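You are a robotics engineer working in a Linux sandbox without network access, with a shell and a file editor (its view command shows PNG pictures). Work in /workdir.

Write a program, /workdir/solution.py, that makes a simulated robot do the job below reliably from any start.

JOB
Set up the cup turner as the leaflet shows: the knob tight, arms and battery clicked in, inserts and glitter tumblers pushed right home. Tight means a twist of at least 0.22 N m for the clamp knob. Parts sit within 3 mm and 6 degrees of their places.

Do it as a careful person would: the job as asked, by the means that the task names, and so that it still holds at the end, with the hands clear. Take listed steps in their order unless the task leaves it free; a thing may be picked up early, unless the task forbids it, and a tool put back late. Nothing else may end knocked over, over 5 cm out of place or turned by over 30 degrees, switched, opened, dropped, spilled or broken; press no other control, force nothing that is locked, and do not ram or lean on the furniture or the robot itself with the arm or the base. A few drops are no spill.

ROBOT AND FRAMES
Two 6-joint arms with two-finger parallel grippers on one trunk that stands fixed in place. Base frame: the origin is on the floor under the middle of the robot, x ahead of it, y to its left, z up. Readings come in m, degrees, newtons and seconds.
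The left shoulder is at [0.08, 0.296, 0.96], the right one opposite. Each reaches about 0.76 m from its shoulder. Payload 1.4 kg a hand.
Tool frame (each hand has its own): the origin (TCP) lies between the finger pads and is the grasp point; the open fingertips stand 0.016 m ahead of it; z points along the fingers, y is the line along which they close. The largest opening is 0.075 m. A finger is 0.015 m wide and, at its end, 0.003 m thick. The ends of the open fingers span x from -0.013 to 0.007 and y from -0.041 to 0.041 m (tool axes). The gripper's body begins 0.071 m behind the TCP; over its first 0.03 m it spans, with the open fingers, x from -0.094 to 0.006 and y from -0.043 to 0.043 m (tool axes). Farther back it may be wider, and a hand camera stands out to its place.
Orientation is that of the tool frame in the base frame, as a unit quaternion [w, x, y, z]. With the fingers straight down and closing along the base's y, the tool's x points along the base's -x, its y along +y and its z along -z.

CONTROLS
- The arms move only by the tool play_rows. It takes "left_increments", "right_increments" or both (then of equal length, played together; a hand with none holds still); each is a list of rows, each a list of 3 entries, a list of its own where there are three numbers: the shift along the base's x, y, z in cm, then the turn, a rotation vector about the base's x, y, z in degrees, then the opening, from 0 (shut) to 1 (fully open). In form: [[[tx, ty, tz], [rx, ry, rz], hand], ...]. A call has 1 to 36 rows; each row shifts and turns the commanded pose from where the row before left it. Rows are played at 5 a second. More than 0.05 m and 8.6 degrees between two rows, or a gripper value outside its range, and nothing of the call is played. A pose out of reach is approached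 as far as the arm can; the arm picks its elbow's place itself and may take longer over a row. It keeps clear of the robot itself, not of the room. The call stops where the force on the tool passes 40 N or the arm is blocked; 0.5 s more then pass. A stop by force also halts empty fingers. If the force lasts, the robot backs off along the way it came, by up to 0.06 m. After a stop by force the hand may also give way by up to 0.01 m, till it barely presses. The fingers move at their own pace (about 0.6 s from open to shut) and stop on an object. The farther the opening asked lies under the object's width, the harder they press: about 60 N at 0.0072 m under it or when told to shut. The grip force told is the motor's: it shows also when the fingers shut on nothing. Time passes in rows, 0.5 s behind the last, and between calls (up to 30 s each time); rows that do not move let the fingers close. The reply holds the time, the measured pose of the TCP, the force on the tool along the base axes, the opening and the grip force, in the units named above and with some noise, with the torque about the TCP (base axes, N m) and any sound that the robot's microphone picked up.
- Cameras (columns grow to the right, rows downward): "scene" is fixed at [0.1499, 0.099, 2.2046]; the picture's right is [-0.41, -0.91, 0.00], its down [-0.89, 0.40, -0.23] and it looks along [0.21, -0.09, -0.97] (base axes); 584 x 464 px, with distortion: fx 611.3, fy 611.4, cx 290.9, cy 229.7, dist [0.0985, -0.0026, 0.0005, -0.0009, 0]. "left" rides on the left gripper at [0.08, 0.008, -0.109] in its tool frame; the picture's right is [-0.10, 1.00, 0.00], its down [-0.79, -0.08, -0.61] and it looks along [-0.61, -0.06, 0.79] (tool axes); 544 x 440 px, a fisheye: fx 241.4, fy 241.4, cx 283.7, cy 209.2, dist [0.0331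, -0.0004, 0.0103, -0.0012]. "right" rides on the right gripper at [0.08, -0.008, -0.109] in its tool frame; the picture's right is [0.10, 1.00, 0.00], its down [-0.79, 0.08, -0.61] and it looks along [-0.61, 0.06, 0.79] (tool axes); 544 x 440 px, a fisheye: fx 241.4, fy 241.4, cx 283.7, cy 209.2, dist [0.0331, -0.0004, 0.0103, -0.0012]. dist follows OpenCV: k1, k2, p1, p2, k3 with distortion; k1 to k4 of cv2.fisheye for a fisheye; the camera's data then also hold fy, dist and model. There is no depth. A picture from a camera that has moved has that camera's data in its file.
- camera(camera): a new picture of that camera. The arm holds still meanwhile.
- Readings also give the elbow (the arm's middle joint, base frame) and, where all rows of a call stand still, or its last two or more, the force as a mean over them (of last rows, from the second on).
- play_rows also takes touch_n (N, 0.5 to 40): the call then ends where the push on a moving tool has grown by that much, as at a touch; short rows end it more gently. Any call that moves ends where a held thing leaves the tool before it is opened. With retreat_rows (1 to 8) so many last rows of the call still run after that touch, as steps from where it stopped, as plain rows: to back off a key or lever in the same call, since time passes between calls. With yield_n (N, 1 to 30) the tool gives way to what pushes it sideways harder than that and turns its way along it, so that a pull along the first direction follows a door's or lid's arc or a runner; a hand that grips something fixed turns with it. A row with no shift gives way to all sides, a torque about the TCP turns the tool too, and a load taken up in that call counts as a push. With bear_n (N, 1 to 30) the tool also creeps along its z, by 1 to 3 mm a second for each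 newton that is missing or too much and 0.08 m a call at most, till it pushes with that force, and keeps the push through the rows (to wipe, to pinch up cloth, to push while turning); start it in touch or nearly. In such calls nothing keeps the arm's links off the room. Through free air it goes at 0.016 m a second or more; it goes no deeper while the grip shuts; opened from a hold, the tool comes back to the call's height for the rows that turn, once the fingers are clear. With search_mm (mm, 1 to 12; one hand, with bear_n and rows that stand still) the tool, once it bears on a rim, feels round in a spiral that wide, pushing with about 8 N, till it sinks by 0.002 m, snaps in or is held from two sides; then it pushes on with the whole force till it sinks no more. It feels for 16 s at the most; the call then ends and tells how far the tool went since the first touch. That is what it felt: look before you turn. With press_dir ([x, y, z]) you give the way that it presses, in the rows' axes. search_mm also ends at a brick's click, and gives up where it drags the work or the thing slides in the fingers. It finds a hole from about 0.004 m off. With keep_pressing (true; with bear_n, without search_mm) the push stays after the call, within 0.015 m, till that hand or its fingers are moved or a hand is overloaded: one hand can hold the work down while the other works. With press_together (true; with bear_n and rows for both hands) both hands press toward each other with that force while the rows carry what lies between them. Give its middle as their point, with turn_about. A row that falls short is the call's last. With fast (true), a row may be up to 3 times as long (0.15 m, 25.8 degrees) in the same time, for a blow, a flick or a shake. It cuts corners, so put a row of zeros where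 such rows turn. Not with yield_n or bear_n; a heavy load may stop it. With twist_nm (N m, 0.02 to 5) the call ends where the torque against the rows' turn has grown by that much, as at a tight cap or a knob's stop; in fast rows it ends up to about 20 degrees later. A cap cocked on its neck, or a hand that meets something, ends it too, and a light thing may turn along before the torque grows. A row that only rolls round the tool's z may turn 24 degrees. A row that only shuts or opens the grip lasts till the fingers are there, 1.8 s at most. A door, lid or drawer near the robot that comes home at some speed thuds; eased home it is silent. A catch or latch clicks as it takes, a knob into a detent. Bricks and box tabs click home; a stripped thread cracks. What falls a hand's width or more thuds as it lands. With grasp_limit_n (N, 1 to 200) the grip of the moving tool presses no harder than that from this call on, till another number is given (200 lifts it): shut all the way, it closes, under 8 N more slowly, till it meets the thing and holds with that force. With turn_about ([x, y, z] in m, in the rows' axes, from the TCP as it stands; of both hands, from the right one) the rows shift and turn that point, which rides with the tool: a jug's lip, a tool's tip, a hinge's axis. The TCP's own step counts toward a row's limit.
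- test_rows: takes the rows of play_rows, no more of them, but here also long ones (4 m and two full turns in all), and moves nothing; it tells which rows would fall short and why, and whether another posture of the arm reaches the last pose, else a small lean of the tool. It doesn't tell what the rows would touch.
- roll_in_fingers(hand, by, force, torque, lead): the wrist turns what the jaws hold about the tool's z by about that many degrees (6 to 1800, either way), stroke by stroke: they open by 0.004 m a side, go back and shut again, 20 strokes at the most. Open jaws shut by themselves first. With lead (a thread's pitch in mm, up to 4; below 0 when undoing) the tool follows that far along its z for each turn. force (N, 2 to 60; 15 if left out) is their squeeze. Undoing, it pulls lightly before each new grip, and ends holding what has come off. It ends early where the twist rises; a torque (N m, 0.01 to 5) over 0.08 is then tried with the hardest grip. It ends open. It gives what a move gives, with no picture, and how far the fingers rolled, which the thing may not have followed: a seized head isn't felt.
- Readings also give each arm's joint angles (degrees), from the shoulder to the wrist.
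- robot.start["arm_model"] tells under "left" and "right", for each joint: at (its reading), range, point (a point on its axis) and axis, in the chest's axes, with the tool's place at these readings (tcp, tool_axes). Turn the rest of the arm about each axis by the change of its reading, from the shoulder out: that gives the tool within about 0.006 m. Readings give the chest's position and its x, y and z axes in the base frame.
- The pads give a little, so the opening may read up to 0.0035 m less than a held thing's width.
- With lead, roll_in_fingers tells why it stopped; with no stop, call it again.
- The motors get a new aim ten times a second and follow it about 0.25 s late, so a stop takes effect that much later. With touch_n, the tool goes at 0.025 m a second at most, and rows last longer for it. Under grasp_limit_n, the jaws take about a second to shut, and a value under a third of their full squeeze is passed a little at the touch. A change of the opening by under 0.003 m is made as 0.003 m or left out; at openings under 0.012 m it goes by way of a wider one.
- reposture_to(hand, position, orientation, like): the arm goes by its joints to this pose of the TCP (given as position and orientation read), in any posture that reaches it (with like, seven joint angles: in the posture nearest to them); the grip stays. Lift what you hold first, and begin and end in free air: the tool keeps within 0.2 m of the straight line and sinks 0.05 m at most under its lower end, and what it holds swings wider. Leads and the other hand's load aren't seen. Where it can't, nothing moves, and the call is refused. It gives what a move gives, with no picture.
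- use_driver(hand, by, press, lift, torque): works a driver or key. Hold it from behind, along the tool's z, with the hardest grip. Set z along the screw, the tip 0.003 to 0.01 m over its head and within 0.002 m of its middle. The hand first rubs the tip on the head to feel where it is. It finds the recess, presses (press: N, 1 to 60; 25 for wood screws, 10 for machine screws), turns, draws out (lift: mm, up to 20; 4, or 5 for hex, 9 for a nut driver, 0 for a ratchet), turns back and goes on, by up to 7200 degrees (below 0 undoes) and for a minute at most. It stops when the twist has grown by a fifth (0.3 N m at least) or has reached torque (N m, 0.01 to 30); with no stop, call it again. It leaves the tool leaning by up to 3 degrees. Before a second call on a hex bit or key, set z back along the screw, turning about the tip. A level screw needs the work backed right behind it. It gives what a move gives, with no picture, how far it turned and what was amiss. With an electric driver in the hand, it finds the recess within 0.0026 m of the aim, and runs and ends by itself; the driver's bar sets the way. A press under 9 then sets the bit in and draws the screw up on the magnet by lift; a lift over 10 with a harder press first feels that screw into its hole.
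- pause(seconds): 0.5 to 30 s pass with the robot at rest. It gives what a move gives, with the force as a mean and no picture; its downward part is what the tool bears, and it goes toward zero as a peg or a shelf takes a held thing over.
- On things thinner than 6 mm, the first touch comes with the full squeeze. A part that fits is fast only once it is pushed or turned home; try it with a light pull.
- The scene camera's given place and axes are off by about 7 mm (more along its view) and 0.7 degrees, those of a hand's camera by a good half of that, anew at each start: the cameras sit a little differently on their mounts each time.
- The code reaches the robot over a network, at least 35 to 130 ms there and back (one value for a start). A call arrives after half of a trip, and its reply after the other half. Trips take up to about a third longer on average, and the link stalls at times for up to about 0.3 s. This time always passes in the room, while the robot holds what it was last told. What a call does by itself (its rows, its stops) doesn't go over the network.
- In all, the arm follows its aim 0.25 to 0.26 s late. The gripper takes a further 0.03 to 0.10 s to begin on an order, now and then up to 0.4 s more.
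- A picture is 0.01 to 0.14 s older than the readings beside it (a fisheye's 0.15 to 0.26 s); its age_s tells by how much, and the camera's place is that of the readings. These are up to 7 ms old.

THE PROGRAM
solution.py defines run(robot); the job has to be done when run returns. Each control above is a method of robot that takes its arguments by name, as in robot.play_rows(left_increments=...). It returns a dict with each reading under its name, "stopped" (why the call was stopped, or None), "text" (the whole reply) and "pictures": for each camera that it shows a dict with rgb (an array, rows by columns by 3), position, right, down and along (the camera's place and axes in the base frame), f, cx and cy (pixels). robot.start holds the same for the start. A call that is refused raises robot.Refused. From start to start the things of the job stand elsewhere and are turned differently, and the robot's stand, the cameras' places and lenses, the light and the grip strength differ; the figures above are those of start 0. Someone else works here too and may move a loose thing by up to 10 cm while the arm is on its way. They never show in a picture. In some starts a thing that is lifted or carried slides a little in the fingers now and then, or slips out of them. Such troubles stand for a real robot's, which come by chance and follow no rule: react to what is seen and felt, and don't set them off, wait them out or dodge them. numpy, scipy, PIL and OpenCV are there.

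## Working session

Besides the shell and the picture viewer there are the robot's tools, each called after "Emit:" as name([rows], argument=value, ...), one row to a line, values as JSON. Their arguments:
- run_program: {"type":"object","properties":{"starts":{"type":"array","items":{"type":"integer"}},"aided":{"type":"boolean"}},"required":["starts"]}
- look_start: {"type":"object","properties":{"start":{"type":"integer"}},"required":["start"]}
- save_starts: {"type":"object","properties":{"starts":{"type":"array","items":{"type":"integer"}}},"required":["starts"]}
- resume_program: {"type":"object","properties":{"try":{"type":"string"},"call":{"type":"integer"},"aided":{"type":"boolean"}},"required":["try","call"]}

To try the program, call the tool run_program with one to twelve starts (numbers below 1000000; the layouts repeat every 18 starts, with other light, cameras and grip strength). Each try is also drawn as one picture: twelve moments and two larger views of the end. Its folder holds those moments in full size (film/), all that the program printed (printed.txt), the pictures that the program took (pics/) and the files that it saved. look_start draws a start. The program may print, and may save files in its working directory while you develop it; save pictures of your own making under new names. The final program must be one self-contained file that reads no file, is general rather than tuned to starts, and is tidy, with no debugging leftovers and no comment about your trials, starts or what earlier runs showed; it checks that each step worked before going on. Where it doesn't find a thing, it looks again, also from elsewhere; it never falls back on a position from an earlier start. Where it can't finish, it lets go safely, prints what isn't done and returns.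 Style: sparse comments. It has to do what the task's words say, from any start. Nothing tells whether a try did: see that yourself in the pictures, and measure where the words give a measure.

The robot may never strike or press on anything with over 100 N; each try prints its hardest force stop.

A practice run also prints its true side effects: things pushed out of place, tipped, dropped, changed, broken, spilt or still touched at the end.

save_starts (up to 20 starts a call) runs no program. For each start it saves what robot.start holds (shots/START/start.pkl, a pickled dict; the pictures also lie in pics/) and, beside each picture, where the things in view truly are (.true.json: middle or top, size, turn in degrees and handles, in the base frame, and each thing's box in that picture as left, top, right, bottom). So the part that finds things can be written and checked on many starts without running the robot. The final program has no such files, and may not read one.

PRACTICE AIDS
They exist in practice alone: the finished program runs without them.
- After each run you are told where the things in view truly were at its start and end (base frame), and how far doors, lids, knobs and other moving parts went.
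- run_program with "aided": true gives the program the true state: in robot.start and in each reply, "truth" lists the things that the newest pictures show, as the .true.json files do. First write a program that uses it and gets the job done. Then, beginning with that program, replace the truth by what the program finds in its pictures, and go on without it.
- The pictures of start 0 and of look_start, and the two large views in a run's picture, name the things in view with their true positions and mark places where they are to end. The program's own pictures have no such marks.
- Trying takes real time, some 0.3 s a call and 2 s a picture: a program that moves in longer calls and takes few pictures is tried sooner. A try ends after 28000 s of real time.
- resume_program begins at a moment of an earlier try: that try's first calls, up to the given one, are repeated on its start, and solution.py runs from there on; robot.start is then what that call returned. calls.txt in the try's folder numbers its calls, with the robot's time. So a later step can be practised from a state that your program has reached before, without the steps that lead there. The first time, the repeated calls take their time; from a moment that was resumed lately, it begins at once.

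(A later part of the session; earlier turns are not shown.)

```bash
cd /workdir && cp -r dev bak/dev_f && for s in 189 195 185 180; do echo == $s; python3 dev/show.py 28_$s 0 100000 -1 | awk '!seen[$2 $3 $4 $5 $6]++' | head -22 | cut -c1-200; done; cat dev/load.py; cat dev/xlib.py | head -40
```

```text
== 189
25 SURVEY base 1.31 rest 0.64 rest 0.56 red 1.31 blue 1.24 insert 1.33 insert 1.26 pan 1.35 pan 1.30 motor 1.38 motor 1.33 battery 0.81 bar 1.47 arm 1.33 arm 1.31 knob 1.15
51 DRAG left t29/y-86 29 [50.0 -10.0 0.0|0.0 0.1 0.0]
71 DRAGGED [42.4 -11.0 -0.7|0.2 -0.2 -2.2]
113 SLID left motor travel 5.2 offsets 2.2 0.3 2.5
116 SITS left motor 146 0.50 offsets 0.6 0.4 0.3 True False
116 HOME left motor
157 SLID right motor travel 5.5 offsets 0.5 0.6 1.3
160 SITS right motor 147 0.47 offsets 1.6 1.1 0.9 True False
160 HOME right motor
196 SLID clamp bar travel 10.2 offsets 2.7 2.0 3.7
199 SITS clamp bar 128 0.85 offsets 0.9 0.1 0.3 True False
199 HOME clamp bar
234 SLID clamp knob travel 17.1 offsets 17.8 3.4 0.8
235 TROUBLE clamp knob the clamp knob didn't go in
302 SLID clamp knob travel 16.9 offsets 10.1 6.1 1.4
363 SLID clamp knob travel 15.3 offsets 7.8 0.5 0.7
366 SITS clamp knob 76 0.74 offsets 4.9 0.4 0.5 True False
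366 TURN left t29/y14 120
 #468 t781 play l 18 {'twist_nm': 0.2} [499.5 47.6 875.4] F [-3. 2.9 0. ] w31.7 g58 stopped in row 9 (left hand): the torque grew by the amount asked
483 SITS clamp knob 78 0.72 offsets -0.9 0.1 1.0 True True
483 HOME clamp knob
675 TROUBLE left drip pan the pan can't be got hold of
== 195
25 SURVEY base 1.45 rest 0.94 rest 0.58 red 1.29 blue 1.28 insert 1.35 insert 1.35 pan 1.34 pan 1.16 motor 1.42 motor 1.27 battery 1.19 bar 1.56 arm 1.36 arm 1.32 knob 1.18
68 SLID left motor travel 3.0 offsets 5.6 0.7 1.8
69 TROUBLE left motor the left motor didn't go in
108 SLID left motor travel 12.5 offsets 0.1 0.8 1.6
111 SITS left motor 146 0.56 offsets 0.3 0.8 0.4 True False
111 HOME left motor
 test #127 (row 34: the arm can't take that pose from this posture; short by 0.01
127 TROUBLE right motor no free way for the right hand
 test #156 (row 33: the arm can't take that pose from this posture; short by 0.02
 test #176 (row 34: the arm can't take that pose from this posture; short by 0.02
 test #202 (row 34: the arm can't take that pose from this posture; short by 0.02
309 TROUBLE right motor the motor can't be got hold of
525 TROUBLE right motor there is no way to take the motor
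562 TRUTH end [433.0 44.0 748.0|0.0 0.0 1.0] base [ 0. 0. 59.] y0 t0; motor [53. 69. 63.] y0 t90; pan [ 7. 391. 8.] y38 t0; insert [-103. 278. 30.] y0 t90; tumbler [ 12. -277. 35.] y0 t90; motor [ 58.
562 END cpu 416 calls 563
== 185
25 SURVEY base 1.38 rest 0.70 rest 0.61 red 1.27 blue 1.22 insert 1.34 insert 1.33 pan 1.40 pan 1.08 motor 1.42 motor 1.37 battery 1.19 bar 1.53 arm 1.32 arm 1.36 knob 0.54
72 SLID left motor travel 3.5 offsets 1.5 0.9 1.4
75 SITS left motor 138 0.60 offsets 0.3 1.0 0.1 True False
75 HOME left motor
90 TROUBLE right motor no free way for the right hand
133 TROUBLE right motor there is no way to take the motor
184 TRUTH end [424.0 26.0 748.0|0.0 0.0 0.0] base [ 0. 0. 59.] y0 t0; motor [53. 68. 63.] y0 t90; pan [ 34. 400. 8.] y69 t0; insert [-100. 279. 30.] y0 t90; tumbler [ 9. -278. 35.] y0 t90; motor [ 10.
184 END cpu 194 calls 185
== 180
25 SURVEY base 1.42 rest 0.63 rest 0.44 red 1.20 blue 1.31 insert 1.39 insert 1.21 pan 1.28 pan 1.23 motor 1.22 motor 1.04 battery 0.55 bar 1.53 arm 1.27 arm 1.24 knob 0.94
57 DRAG left t29/y2 13 [-80.0 -10.0 0.0|0.0 0.1 -0.0]
75 DRAGGED [-67.1 -7.2 -0.7|0.1 0.0 1.3]
114 SLID left motor travel 6.8 offsets 0.9 0.6 1.1
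117 SITS left motor 156 0.67 offsets -0.3 0.5 0.7 True False
117 HOME left motor
 test #163 (row 34: the arm can't take that pose from this posture; short by 0.02
 test #183 (row 34: the arm can't take that pose from this posture; short by 0.01
183 TROUBLE right motor no free way for the right hand
 test #212 (row 34: the arm can't take that pose from this posture; short by 0.02
 test #238 (row 34: the arm can't take that pose from this posture; short by 0.02
 test #258 (row 34: the arm can't take that pose from this posture; short by 0.03
 test #308 (row 34: the arm can't take that pose from this posture; short by 0.02
 test #337 (row 34: the arm can't take that pose from this posture; short by 0.02
 test #357 (row 34: the arm can't take that pose from this posture; short by 0.02
 test #383 (row 34: the arm can't take that pose from this posture; short by 0.02
 test #403 (row 34: the arm can't take that pose from this posture; short by 0.02
484 TROUBLE right motor the motor can't be got hold of
635 TROUBLE right motor there is no way to take the motor
668 TRUTH end [444.0 97.0 748.0|0.0 0.0 3.0] base [ 0. 0. 59.] y0 t0; motor [54. 68. 63.] y0 t90; pan [ 6. 384. 8.] y-20 t0; insert [-12. 284. 30.] y-1 t90; tumbler [ 86. -275. 35.] y-1 t90; motor [ 4
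668 END cpu 454 calls 669
import os,glob
os.environ['OMP_NUM_THREADS']='1';os.environ['OPENBLAS_NUM_THREADS']='1'
for _f in sorted(glob.glob("/workdir/dev/p[0-9]*.py"))+["/workdir/dev/truth.py","/workdir/dev/dbg.py"]:
    exec(compile(open(_f).read(),_f,'exec'))
import pickle,time
_f=open('log.txt','w')
def LOG(*a): print(*a,file=_f,flush=True)
class X:
    def __init__(s,robot):
        s.r=robot; s.last=robot.start; s.n=0
        s.cmd={h:s.pose(h) for h in('left','right')}
        s.op={h:min(1,s.last[h+'_width']/0.075) for h in('left','right')}
        s.log=[]
    def pose(s,h): return np.array(s.last[h+'_position']),quat2R(s.last[h+'_orientation'])
    def note(s,tag,h,rep):
        s.last=rep
        p,R=s.pose(h);cp,cR=s.cmd[h]
        LOG(tag,h,'t',rep['t'],'p',p,'err mm',np.round((p-cp)*1000,1),'deg',np.round(np.degrees(Rot.from_matrix(R@cR.T).as_rotvec()),1),'F',rep[h+'_ft_force'],'T',rep[h+'_torque'],'w',rep[h+'_width'],'gf',rep[h+'_grip_force'],'stop',rep['stopped'],'pics',list(rep.get('pictures',{})))
    def go(s,h,p=None,R=None,op=None,step=0.04,ang=7,hold=0,**kw):
        cp,cR=s.cmd[h]
        p=cp if p is None else np.array(p,float);R=cR if R is None else R
        if op is not None:s.op[h]=op
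        w=np.degrees(Rot.from_matrix(R@cR.T).as_rotvec());d=p-cp
        n=int(max(1,np.ceil(np.linalg.norm(d)/step),np.ceil(np.linalg.norm(w)/ang)))
        rows=[[list(d/n*100),list(w/n),s.op[h]]]*n+[[[0,0,0],[0,0,0],s.op[h]]]*hold
        s.cmd[h]=(p,R)
        for i in range(0,len(rows),36):
            rep=s.r.play_rows(**{h+'_increments':rows[i:i+36]},**kw)
            s.note('go',h,rep)
        return rep
    def pic(s,c,tag):
        rep=s.r.camera(camera=c)
        s.last=rep
        pickle.dump(dict(rep),open('%s.pkl'%tag,'wb'))
        return rep
def look_pose(side,target,dist,elev,yaw):
    """tool pose whose camera is dist from target, at that elevation, target 22 deg above picture centre"""
    pitch=90-elev-37.5+25
    R=rz(yaw)@ry(-pitch)@DOWN
    c=np.array(target)-dist*(rz(yaw)@np.array([np.cos(np.radians(elev)),0,-np.sin(np.radians(elev))]))
    return c-R@np.array([0.08,0.008 if side=='left' else -0.008,-0.109]),R
def things(rep,name):
    return [t for t in rep['truth'] if t['name']==name]
```

```bash
cd /workdir && python3 dev/show.py 28_189 200 366 1 | grep -v "^ look" | cut -c1-210 | head -70
```

```text
 sought knob q0.57 moved [-1.2 1.2 0.4|0.0 -0.1 1.5] err [-6.5 -0.7 -0.6] y101.0 t0
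 relocate knob 1 stayed 1.23 found 1.18 [2.5 -0.3 3.8|-1.7 -166.5 -3.2]
 sought knob q0.51 moved [-0.1 0.0 0.3|0.1 -0.2 0.2] err [-6.7 -0.8 0.3] y101.0 t0
210 GRIP knob 33.0 of 29.4 [0.2 0.2 0.2|-0.0 0.2 -0.1]
 held q0.16 moved [-2.8 1.7 3.0|10.7 9.4 -0.2] err [-10. -1.4 1.6] y102.0 t1
 sought base q0.70 moved [0.2 0.2 -0.0|-0.0 0.0 -0.2] err [-5.5 -1.7 1.6] y-94.0 t0
 held q0.27 moved [-0.0 0.0 0.0|0.2 0.4 -0.1] true(base) [ 64.5 23.6 172. ] err [-3.6 -4.6 0.8] t11
 sought base q0.71 moved [-0.2 -0.1 -0.0|-0.0 -0.0 -0.0] err [-5.7 -1.8 1.6] y-94.0 t0
 held q0.30 moved [0.0 -0.2 -0.1|0.1 0.8 0.7] true(base) [ 65.4 24.6 149. ] err [-2.6 -5.4 1.4] t12
 sought base q0.70 moved [-0.2 -0.3 -0.0|-0.0 -0.0 -0.0] err [-5.9 -2.1 1.5] y-94.0 t0
 held q0.28 moved [0.2 0.1 -0.1|-0.2 -0.4 -1.1] true(base) [ 64.4 25.6 134. ] err [-2.1 -4.8 2.2] t12
225 LINED clamp knob [-1.0 0.0 1.1|-0.2 0.1 0.2] t7/y71
   push 1.3/1.9/7 1.9/4.4/8 2.6/6.8/10 3.6/8.9/11 O3.4/9.1 O3.2/9.2 O3.3/9.1
 sought base q0.69 moved [0.2 0.8 -0.1|-0.0 -0.0 0.1] err [-5.7 -1.3 1.4] y-94.0 t0
 held q0.32 moved [-0.4 0.0 0.2|-0.3 0.3 0.8] true(base) [ 64.6 22.6 130. ] err [-2.4 -6. 2.1] t11
234 SLID clamp knob travel 17.1 offsets 17.8 3.4 0.8
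235 TROUBLE clamp knob the clamp knob didn't go in
 sought base q0.62 moved [-0.5 1.1 -0.0|-0.0 -0.0 -0.1] err [-6.2 -0.1 1.4] y-94.0 t0
 relocate base 1 stayed 1.21 found 1.23 [0.4 1.0 -1.2|0.2 -0.1 -0.0]
 sought base q0.69 moved [0.8 -1.3 0.0|-0.0 0.0 0.2] err [-5.6 -1.4 1.4] y-94.0 t0
 held q0.30 moved [0.2 0.0 -0.1|0.3 -0.0 -0.3] true(base) [ 64.4 25.6 171. ] err [-3.5 -5.1 -0.1] t12
 sought base q0.71 moved [-0.5 -0.4 -0.0|0.0 0.0 -0.1] err [-6.2 -1.8 1.4] y-94.0 t0
 held q0.31 moved [0.0 -0.1 0.0|0.1 0.5 0.2] true(base) [ 66.4 24.7 147. ] err [-2.3 -5. 1.3] t12
 sought base q0.70 moved [0.1 0.1 -0.1|-0.0 -0.0 0.0] err [-6.1 -1.7 1.4] y-94.0 t0
 held q0.28 moved [0.0 0.1 0.1|-0.1 -0.5 -0.5] true(base) [ 65.4 24.6 137. ] err [-2. -5.3 2.1] t13
257 LINED clamp knob [-0.9 0.1 1.1|-0.2 0.2 -0.1] t7/y70
   push 0.9/2.2/7 1.3/4.9/11 2.5/6.8/7 3.2/9.2/14 O3.1/9.3 O3.0/9.4 O8.0/5.0 8.9/7.2/10 9.8/9.6/9
 sought base q0.70 moved [0.1 1.2 0.0|-0.0 0.0 0.1] err [-5.8 -0.4 1.4] y-94.0 t0
 held q0.29 moved [0.2 -0.4 -0.1|-0.3 0.2 -0.3] true(base) [ 60.8 19.3 124. ] err [-1.3 -4.3 0.6] t11
268 SLID clamp knob travel 17.1 offsets 10.3 5.8 1.5
269 TROUBLE clamp knob the clamp knob didn't go in
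 sought base q0.62 moved [-0.5 1.1 0.1|-0.0 -0.0 -0.2] err [-6.2 0.7 1.5] y-94.0 t0
 relocate base 1 stayed 1.18 found 1.17 [0.4 1.0 -1.2|0.2 -0.0 0.0]
 sought base q0.70 moved [0.7 -1.8 -0.2|-0.0 -0.0 0.2] err [-5.7 -1.2 1.4] y-94.0 t0
 held q0.29 moved [-0.3 0.3 0.1|0.3 0.1 0.3] true(base) [ 63.4 25.5 170. ] err [-1.2 -5. 3.7] t12
 sought base q0.70 moved [-0.3 -0.2 0.1|0.0 0.0 -0.1] err [-6. -1.4 1.4] y-94.0 t0
 held q0.28 moved [0.1 -0.2 0.1|0.2 0.7 0.3] true(base) [ 65.4 24.6 146. ] err [-2. -4.9 1.9] t12
 sought base q0.69 moved [-0.0 -0.3 0.0|0.0 0.0 0.0] err [-6.1 -1.6 1.4] y-94.0 t0
 held q0.30 moved [-0.1 0.0 0.0|-0.2 0.3 1.0] true(base) [ 63.4 25.5 134. ] err [-1.6 -4.9 1.3] t13
291 LINED clamp knob [-0.2 0.4 0.9|0.2 0.0 -0.1] t5/y69
   push 0.7/2.4/10 1.6/4.6/8 2.7/6.5/8 3.0/9.3/13 O2.9/9.4 O3.0/9.3 O7.6/5.1 9.5/6.3/12 9.8/9.1/11
 sought base q0.71 moved [0.2 1.1 -0.0|0.0 0.0 0.0] err [-5.8 -0.6 1.4] y-94.0 t0
 held q0.29 moved [0.2 -0.0 -0.2|0.2 0.2 -0.6] true(base) [ 60.8 19.3 124. ] err [-1.5 -4.5 0.5] t12
302 SLID clamp knob travel 16.9 offsets 10.1 6.1 1.4
303 TROUBLE clamp knob the clamp knob didn't go in
 sought base q0.61 moved [-0.3 0.7 0.0|-0.0 -0.0 -0.2] err [-6.1 0.2 1.4] y-94.0 t0
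 relocate base 1 stayed 1.20 found 1.23 [0.4 1.0 -1.2|0.2 -0.0 0.0]
310 PUT knob [-145.0 480.0 2.5|0.0 0.0 136.4] t5/y103
 held q0.21 moved [-0.2 -0.1 0.0|-0.3 -0.1 0.4] err [-6.9 -4.1 1.8] y-165.0 t13
 sought knob q0.27 moved [1.8 -3.2 0.0|0.2 0.1 1.3] err [-5.5 -0.5 0.4] y-164.0 t0
 relocate knob 1 stayed 0.85 found 1.22 [3.9 -3.6 3.3|-54.2 -18.3 24.0]
321 PLAN knob 6.1 [('left', 't39/y-138', '[3.2 -5.6 11.7|-71.6 -124.0 -26.1]', (0.008), 0)]
 sought knob q0.47 moved [0.7 0.6 0.2|0.5 -1.5 1.1] err [-6.6 4.5 3.8] y-164.0 t0
 relocate knob 1 stayed 1.12 found 1.31 [-0.9 4.4 0.7|55.5 5.4 0.0]
326 PLAN knob 5.5 [('left', 't19/y-33', '[3.4 0.0 13.4|177.3 0.0 -31.3]', (0.008), 0)]
 sought knob q0.67 moved [2.0 -0.8 -0.0|0.2 0.1 0.3] err [-8.5 2.3 0.5] y-164.0 t0
 relocate knob 1 stayed 1.27 found 1.31 [-0.2 0.0 -0.2|0.3 -0.2 -0.7]
 sought knob q0.66 moved [0.6 -0.5 -0.1|0.2 0.6 0.0] err [-9. 3. 0.5] y-164.0 t0
337 GRIP knob 32.8 of 29.4 [-0.6 -0.0 0.1|-0.1 -0.1 0.2]
 held q0.34 moved [-0.4 -0.3 0.9|2.0 -5.8 6.0] err [-8.6 2.7 1.1] y-164.0 t0
 sought base q0.66 moved [0.7 -0.6 -0.0|0.0 0.0 -0.2] err [-6.4 -0.2 1.3] y-94.0 t0
 held q0.43 moved [-0.2 0.0 -0.1|1.5 -1.0 2.1] true(base) [ 60.9 18.3 173. ] err [ 1.4 1.8 -0.3] t5
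 sought base q0.65 moved [-0.0 0.3 -0.1|0.0 0.0 -0.0] err [-6.4 0. 1.2] y-94.0 t0
 held q0.51 moved [-0.2 0.1 -0.2|1.7 0.7 1.6] true(base) [ 60.8 19.3 147. ] err [ 1.4 -0.8 1.4] t7
 sought base q0.67 moved [0.1 0.0 -0.0|0.0 0.0 -0.0] err [-6.3 0. 1.2] y-94.0 t0
 held q0.47 moved [0.0 0.0 -0.1|0.2 0.6 0.6] true(base) [ 60.7 20.3 137. ] err [ 1.8 -0.3 0.9] t7
352 LINED clamp knob [0.8 0.1 -0.7|-0.0 -0.3 -0.1] t22/y-46
   push 1.5/1.5/7 5.4/0.8/2 7.1/2.2/3 7.9/4.4/5 8.6/6.7/9 9.1/9.2/10 O8.9/9.4 O9.1/9.2 O9.0/9.3
 sought base q0.67 moved [0.0 0.2 0.0|0.0 -0.0 -0.0] err [-6.3 0.2 1.3] y-94.0 t0
 held q0.47 moved [-0.3 -0.0 -0.2|-0.4 -0.4 0.5] true(base) [ 61.8 19.4 122. ] err [0.9 0.2 0.1] t7
```

```bash
cd /workdir && ls runs/028_start189/v0[23]*.jpg | tr '\n' ' ' | sed 's/runs.028_start189.//g' | cut -c1-700; python3 dev/crop.py tmp/a.png 28_189 400 250 680 530 1.6 3 202 206 212 333 339 366; cat dev/crop.py
```

```text
v0202.jpg v0206.jpg v0212.jpg v0215.jpg v0217.jpg v0221.jpg v0234.jpg v0242.jpg v0247.jpg v0249.jpg v0253.jpg v0268.jpg v0276.jpg v0281.jpg v0283.jpg v0287.jpg v0302.jpg v0310.jpg v0313.jpg v0321.jpg v0326.jpg v0329.jpg v0333.jpg v0339.jpg v0342.jpg v0344.jpg v0348.jpg v0363.jpg v0366.jpg v0369.jpg v0392.jpg 
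# crop.py out.png RUN_START x0 y0 x1 y1 scale cols n n n   (overlay coords, 1088x880)
import sys,cv2,numpy as np
r,s=sys.argv[2].split('_');x0,y0,x1,y1=map(int,sys.argv[3:7]);sc=float(sys.argv[7]);cols=int(sys.argv[8]);ims=[]
for n in sys.argv[9:]:
    im=cv2.imread('runs/%03d_start%s/v%04d.jpg'%(int(r),s,int(n)))[y0:y1,x0:x1];im=cv2.resize(im,None,fx=sc,fy=sc,interpolation=cv2.INTER_AREA if sc<1 else cv2.INTER_CUBIC)
    cv2.putText(im,n,(4,18),0,.6,(0,255,255),2);ims.append(im)
while len(ims)%cols:ims.append(ims[0]*0)
cv2.imwrite(sys.argv[1],np.vstack([np.hstack(ims[i:i+cols]) for i in range(0,len(ims),cols)]))
```

View /workdir/tmp/a.png

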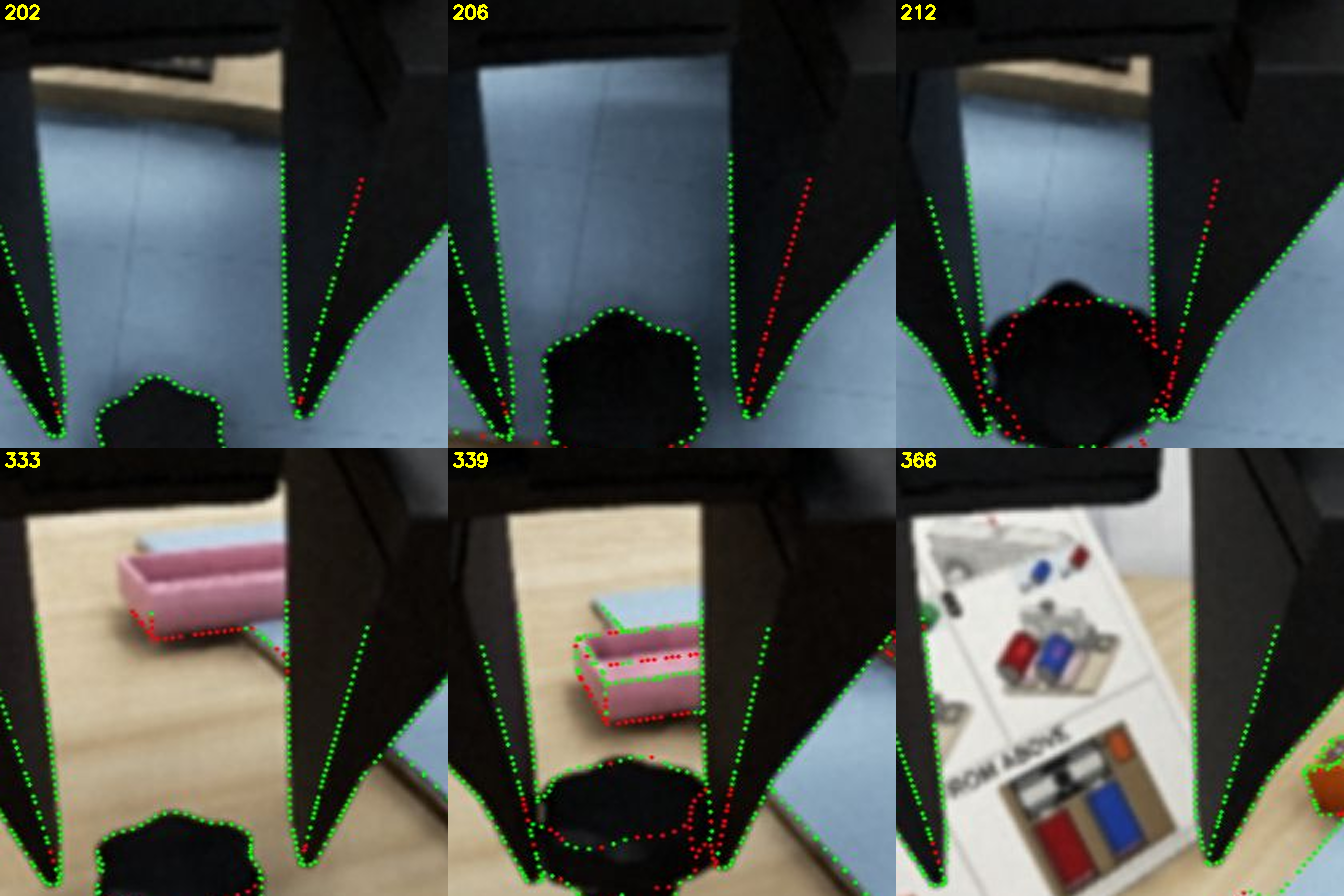

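```bash
cd /workdir && python3 dev/show.py 28_189 366 500 0 | cut -c1-180 | head -40; grep -h -i "knob" runs/028_start189/*.txt | grep -v "sought\|look\|relocate\|PLAN\|GRIP\|LINED\|SLID" | cut -c1-400 | head; ls runs/028_start189 | grep -v "^v0"
```

```text
366 SITS clamp knob 76 0.74 offsets 4.9 0.4 0.5 True False
366 TURN left t29/y14 120
 stroke 0 w32.8 turned 120 Mz 0.05
 stroke 1 w32.8 turned 120 Mz 0.04
 stroke 2 w32.8 turned 120 Mz 0.12
 stroke 3 w32.8 turned 120 Mz 0.11
 stroke 4 w32.6 turned 120 Mz 0.08
 stroke 5 w32.6 turned 120 Mz 0.09
 stroke 6 w32.6 turned 121 Mz 0.01
 stroke 7 w32.6 turned 120 Mz 0.10
 stroke 8 w32.6 turned 119 Mz 0.10
 stroke 9 w32.6 turned 120 Mz 0.00
 stroke 10 w32.6 turned 120 Mz 0.08
 stroke 11 w32.6 turned 119 Mz -0.06
 stroke 12 w32.5 turned 119 Mz 0.03
 stroke 13 w32.3 turned 120 Mz 0.04
 stroke 14 w32.3 turned 119 Mz 0.04
 stroke 15 w32.2 turned 119 Mz 0.03
 stroke 16 w32.0 turned 119 Mz 0.06
 stroke 17 w31.8 turned 119 Mz 0.13
 #468 t781 play l 18 {'twist_nm': 0.2} [499.5 47.6 875.4] F [-3. 2.9 0. ] w31.7 g58 stopped in row 9 (left hand): the torque grew by the amount asked
 stroke 18 w28.6 turned 80 Mz 0.47 0.25 0.28 0.31 0.27 0.15 0.11 -0.05 0.18 0.35 0.39 0.43
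483 SITS clamp knob 78 0.72 offsets -0.9 0.1 1.0 True True
483 HOME clamp knob
483 PLAN pan 5.3 [('left', 't19/y-3', '[-3.4 0.0 11.4|0.0 160.0 0.0]', (0.008), 0)]
494 GRIP pan 57.3 of 58.0 [0.2 -0.4 -0.4|-0.3 -0.0 0.1]
496 PUT pan [35.0 480.0 0.5|0.0 0.0 31.4] t19/y29
TRUTH start [432.0 80.0 748.0|0.0 0.0 -86.0] base [ 0.  0. 59.] y0 t0; motor [-143.   60.   31.] y85 t90; pan [-356.   30.    8.] y173 t0; insert [-251.  -97.   30.] y85 t90; tumbler [313. -39.  35.] y85 t90; motor [208.  11.  31.] y175 t90; pan [425. -39.   8.] y-128 t0; insert [ 302. -149.   30.] y85 t90; tumbler [-241.   14.   35.] y85 t90; bar [ -23. -163.    5.] y85 t0; arm [-145.  -93.   12.
SURVEY base 1.31 rest 0.64 rest 0.56 red 1.31 blue 1.24 insert 1.33 insert 1.26 pan 1.35 pan 1.30 motor 1.38 motor 1.33 battery 0.81 bar 1.47 arm 1.33 arm 1.31 knob 1.15
TROUBLE clamp knob the clamp knob didn't go in
TROUBLE clamp knob the clamp knob didn't go in
TROUBLE clamp knob the clamp knob didn't go in
PUT knob [-145.0 480.0 2.5|0.0 0.0 136.4] t5/y103
SITS clamp knob 76 0.74 offsets 4.9 0.4 0.5 True False
SITS clamp knob 78 0.72 offsets -0.9 0.1 1.0 True True
HOME clamp knob
TRUTH end [439.0 31.0 748.0|0.0 0.0 -4.0] base [ 0.  0. 59.] y0 t0; motor [53. 69. 63.] y0 t90; pan [ 24. 194.   8.] y-11 t0; insert [-141.  284.   30.] y3 t90; tumbler [  -5. -267.   35.] y3 t90; motor [ 53. -27.  63.] y0 t90; pan [  10. -378.    8.] y150 t0; insert [-116. -272.   30.] y3 t90; tumbler [-30. 289.  35.] y3 t90; bar [63. 21. 99.] y-180 t0; arm [-123.  179.   12.] y3 t90; arm [-108. 
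calls.txt
film
film.png
log.txt
pics
printed.txt
solution.py
v1005.jpg
v1008.jpg
v1012.jpg
v1018.jpg
v1021.jpg
v1029.jpg
v1032.jpg
v1036.jpg
v1042.jpg
v1045.jpg
v1053.jpg
v1056.jpg
v1060.jpg
v1066.jpg
v1069.jpg
v1077.jpg
v1084.jpg
v1089.jpg
v1093.jpg
v1099.jpg
v1102.jpg
v1110.jpg
v1113.jpg
v1117.jpg
v1123.jpg
v1126.jpg
v1134.jpg
v1137.jpg
v1141.jpg
v1147.jpg
v1150.jpg
v1158.jpg
v1161.jpg
v1165.jpg
v1171.jpg
v1174.jpg
v1182.jpg
v1185.jpg
v1189.jpg
v1195.jpg
v1198.jpg
v1206.jpg
v1209.jpg
v1213.jpg
v1219.jpg
v1222.jpg
v1230.jpg
v1233.jpg
v1237.jpg
v1243.jpg
v1246.jpg
v1254.jpg
v1257.jpg
v1261.jpg
v1267.jpg
v1270.jpg
v1278.jpg
v1285.jpg
v1290.jpg
v1294.jpg
v1300.jpg
v1303.jpg
v1311.jpg
v1314.jpg
v1318.jpg
v1324.jpg
v1327.jpg
v1335.jpg
v1338.jpg
v1342.jpg
v1348.jpg
v1351.jpg
v1359.jpg
v1362.jpg
v1366.jpg
v1372.jpg
v1375.jpg
v1383.jpg
v1386.jpg
v1390.jpg
v1396.jpg
v1399.jpg
v1407.jpg
v1410.jpg
v1414.jpg
v1420.jpg
v1423.jpg
v1431.jpg
v1434.jpg
v1438.jpg
v1444.jpg
v1447.jpg
v1455.jpg
v1458.jpg
v1462.jpg
v1468.jpg
v1471.jpg
v1479.jpg
v1486.jpg
v1491.jpg
v1495.jpg
v1501.jpg
v1504.jpg
v1512.jpg
v1515.jpg
v1519.jpg
v1525.jpg
v1528.jpg
v1536.jpg
v1539.jpg
v1543.jpg
v1549.jpg
v1552.jpg
v1560.jpg
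v1563.jpg
v1567.jpg
v1573.jpg
v1576.jpg
v1584.jpg
v1587.jpg
v1591.jpg
v1597.jpg
v1600.jpg
v1608.jpg
v1611.jpg
v1615.jpg
v1621.jpg
v1624.jpg
v1632.jpg
v1635.jpg
v1639.jpg
v1645.jpg
v1648.jpg
v1656.jpg
v1659.jpg
v1663.jpg
v1669.jpg
v1672.jpg
v1680.jpg
v1687.jpg
v1692.jpg
v1696.jpg
v1702.jpg
v1705.jpg
v1713.jpg
v1716.jpg
v1720.jpg
v1726.jpg
v1729.jpg
v1737.jpg
v1740.jpg
v1744.jpg
v1750.jpg
v1753.jpg
v1761.jpg
v1764.jpg
v1768.jpg
v1774.jpg
v1777.jpg
v1785.jpg
v1788.jpg
v1792.jpg
v1798.jpg
v1801.jpg
v1809.jpg
v1812.jpg
v1816.jpg
v1822.jpg
v1825.jpg
v1833.jpg
v1836.jpg
v1840.jpg
v1846.jpg
v1849.jpg
v1857.jpg
v1860.jpg
v1864.jpg
v1870.jpg
v1873.jpg
v1881.jpg
v1886.jpg
v1889.jpg
v1893.jpg
v1899.jpg
v1902.jpg
v1910.jpg
v1913.jpg
v1917.jpg
v1923.jpg
v1926.jpg
v1934.jpg
v1937.jpg
v1941.jpg
v1947.jpg
v1950.jpg
v1958.jpg
v1961.jpg
v1965.jpg
v1971.jpg
v1974.jpg
v1982.jpg
v1985.jpg
v1989.jpg
v1995.jpg
v1998.jpg
v2006.jpg
v2009.jpg
v2013.jpg
v2019.jpg
v2022.jpg
v2030.jpg
v2033.jpg
v2037.jpg
v2043.jpg
v2046.jpg
v2054.jpg
v2057.jpg
v2061.jpg
v2067.jpg
v2070.jpg
v2078.jpg
v2083.jpg
v2086.jpg
v2090.jpg
v2096.jpg
v2099.jpg
v2107.jpg
v2110.jpg
v2114.jpg
v2120.jpg
v2123.jpg
v2131.jpg
v2134.jpg
v2138.jpg
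v2144.jpg
v2147.jpg
v2155.jpg
v2158.jpg
v2162.jpg
v2168.jpg
v2171.jpg
v2179.jpg
v2182.jpg
v2186.jpg
v2192.jpg
v2195.jpg
v2203.jpg
v2206.jpg
v2210.jpg
v2216.jpg
v2219.jpg
v2227.jpg
v2230.jpg
v2234.jpg
v2240.jpg
v2243.jpg
v2251.jpg
v2254.jpg
v2258.jpg
v2264.jpg
v2267.jpg
v2275.jpg
v2280.jpg
v2283.jpg
v2287.jpg
v2293.jpg
v2296.jpg
v2304.jpg
v2307.jpg
v2311.jpg
v2317.jpg
v2320.jpg
v2328.jpg
v2331.jpg
v2335.jpg
v2341.jpg
v2344.jpg
v2352.jpg
v2355.jpg
v2359.jpg
v2365.jpg
v2368.jpg
v2376.jpg
v2379.jpg
v2383.jpg
v2389.jpg
v2392.jpg
v2400.jpg
v2403.jpg
v2407.jpg
v2413.jpg
v2416.jpg
v2424.jpg
v2427.jpg
v2431.jpg
v2437.jpg
v2440.jpg
v2448.jpg
v2451.jpg
v2455.jpg
v2461.jpg
v2464.jpg
v2472.jpg
v2477.jpg
v2480.jpg
v2484.jpg
v2490.jpg
v2493.jpg
v2501.jpg
v2504.jpg
v2508.jpg
v2514.jpg
v2517.jpg
v2525.jpg
v2528.jpg
v2532.jpg
v2538.jpg
v2541.jpg
v2549.jpg
v2552.jpg
v2556.jpg
v2562.jpg
v2565.jpg
v2573.jpg
v2576.jpg
v2580.jpg
v2586.jpg
v2589.jpg
v2597.jpg
v2600.jpg
v2604.jpg
v2610.jpg
v2613.jpg
v2621.jpg
v2624.jpg
v2628.jpg
v2634.jpg
v2637.jpg
v2645.jpg
v2648.jpg
v2652.jpg
v2658.jpg
v2661.jpg
v2669.jpg
v2674.jpg
v2677.jpg
v2681.jpg
v2687.jpg
v2690.jpg
v2698.jpg
v2701.jpg
v2705.jpg
v2711.jpg
v2714.jpg
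v2722.jpg
v2725.jpg
v2729.jpg
v2735.jpg
v2738.jpg
v2746.jpg
v2749.jpg
v2753.jpg
v2759.jpg
v2762.jpg
v2770.jpg
v2773.jpg
v2777.jpg
v2783.jpg
v2786.jpg
v2794.jpg
v2797.jpg
v2801.jpg
v2807.jpg
v2810.jpg
v2818.jpg
v2821.jpg
v2825.jpg
v2831.jpg
v2834.jpg
v2842.jpg
v2845.jpg
v2849.jpg
v2855.jpg
v2858.jpg
v2866.jpg
v2871.jpg
v2874.jpg
v2878.jpg
v2884.jpg
v2887.jpg
v2895.jpg
v2898.jpg
v2902.jpg
v2908.jpg
v2911.jpg
v2919.jpg
v2922.jpg
v2926.jpg
v2932.jpg
v2935.jpg
v2943.jpg
v2946.jpg
v2950.jpg
v2956.jpg
v2959.jpg
v2967.jpg
v2970.jpg
v2974.jpg
v2980.jpg
v2983.jpg
v2991.jpg
v2994.jpg
v2998.jpg
v3004.jpg
v3007.jpg
v3015.jpg
v3018.jpg
v3022.jpg
v3028.jpg
v3031.jpg
v3039.jpg
v3042.jpg
v3046.jpg
v3052.jpg
v3055.jpg
v3063.jpg
v3068.jpg
v3071.jpg
v3075.jpg
v3081.jpg
v3084.jpg
v3092.jpg
v3095.jpg
v3099.jpg
v3105.jpg
v3108.jpg
v3116.jpg
v3119.jpg
v3123.jpg
v3129.jpg
v3132.jpg
v3140.jpg
v3143.jpg
v3147.jpg
v3153.jpg
v3156.jpg
v3164.jpg
v3167.jpg
v3171.jpg
v3177.jpg
v3180.jpg
v3188.jpg
v3191.jpg
v3195.jpg
v3201.jpg
v3204.jpg
v3212.jpg
v3215.jpg
v3219.jpg
v3225.jpg
v3228.jpg
v3236.jpg
v3239.jpg
v3243.jpg
v3249.jpg
v3252.jpg
v3260.jpg
v3265.jpg
v3268.jpg
v3272.jpg
v3278.jpg
v3281.jpg
v3289.jpg
v3292.jpg
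v3296.jpg
v3302.jpg
v3305.jpg
v3313.jpg
v3316.jpg
v3320.jpg
v3326.jpg
v3329.jpg
v3337.jpg
v3340.jpg
v3344.jpg
v3350.jpg
v3353.jpg
v3361.jpg
v3364.jpg
v3368.jpg
v3374.jpg
v3377.jpg
v3385.jpg
v3388.jpg
v3392.jpg
v3398.jpg
v3401.jpg
v3409.jpg
v3412.jpg
v3416.jpg
v3422.jpg
v3425.jpg
v3433.jpg
v3436.jpg
v3440.jpg
v3446.jpg
v3449.jpg
v3457.jpg
v3462.jpg
v3465.jpg
v3469.jpg
v3475.jpg
v3478.jpg
v3486.jpg
v3489.jpg
v3493.jpg
v3499.jpg
v3502.jpg
v3510.jpg
v3513.jpg
v3517.jpg
v3523.jpg
v3526.jpg
v3534.jpg
v3537.jpg
v3541.jpg
v3547.jpg
v3550.jpg
v3558.jpg
v3561.jpg
v3565.jpg
v3571.jpg
v3574.jpg
v3582.jpg
v3585.jpg
v3589.jpg
v3595.jpg
v3598.jpg
v3606.jpg
v3609.jpg
v3613.jpg
v3619.jpg
v3622.jpg
v3630.jpg
v3633.jpg
v3637.jpg
v3643.jpg
v3646.jpg
v3654.jpg
```

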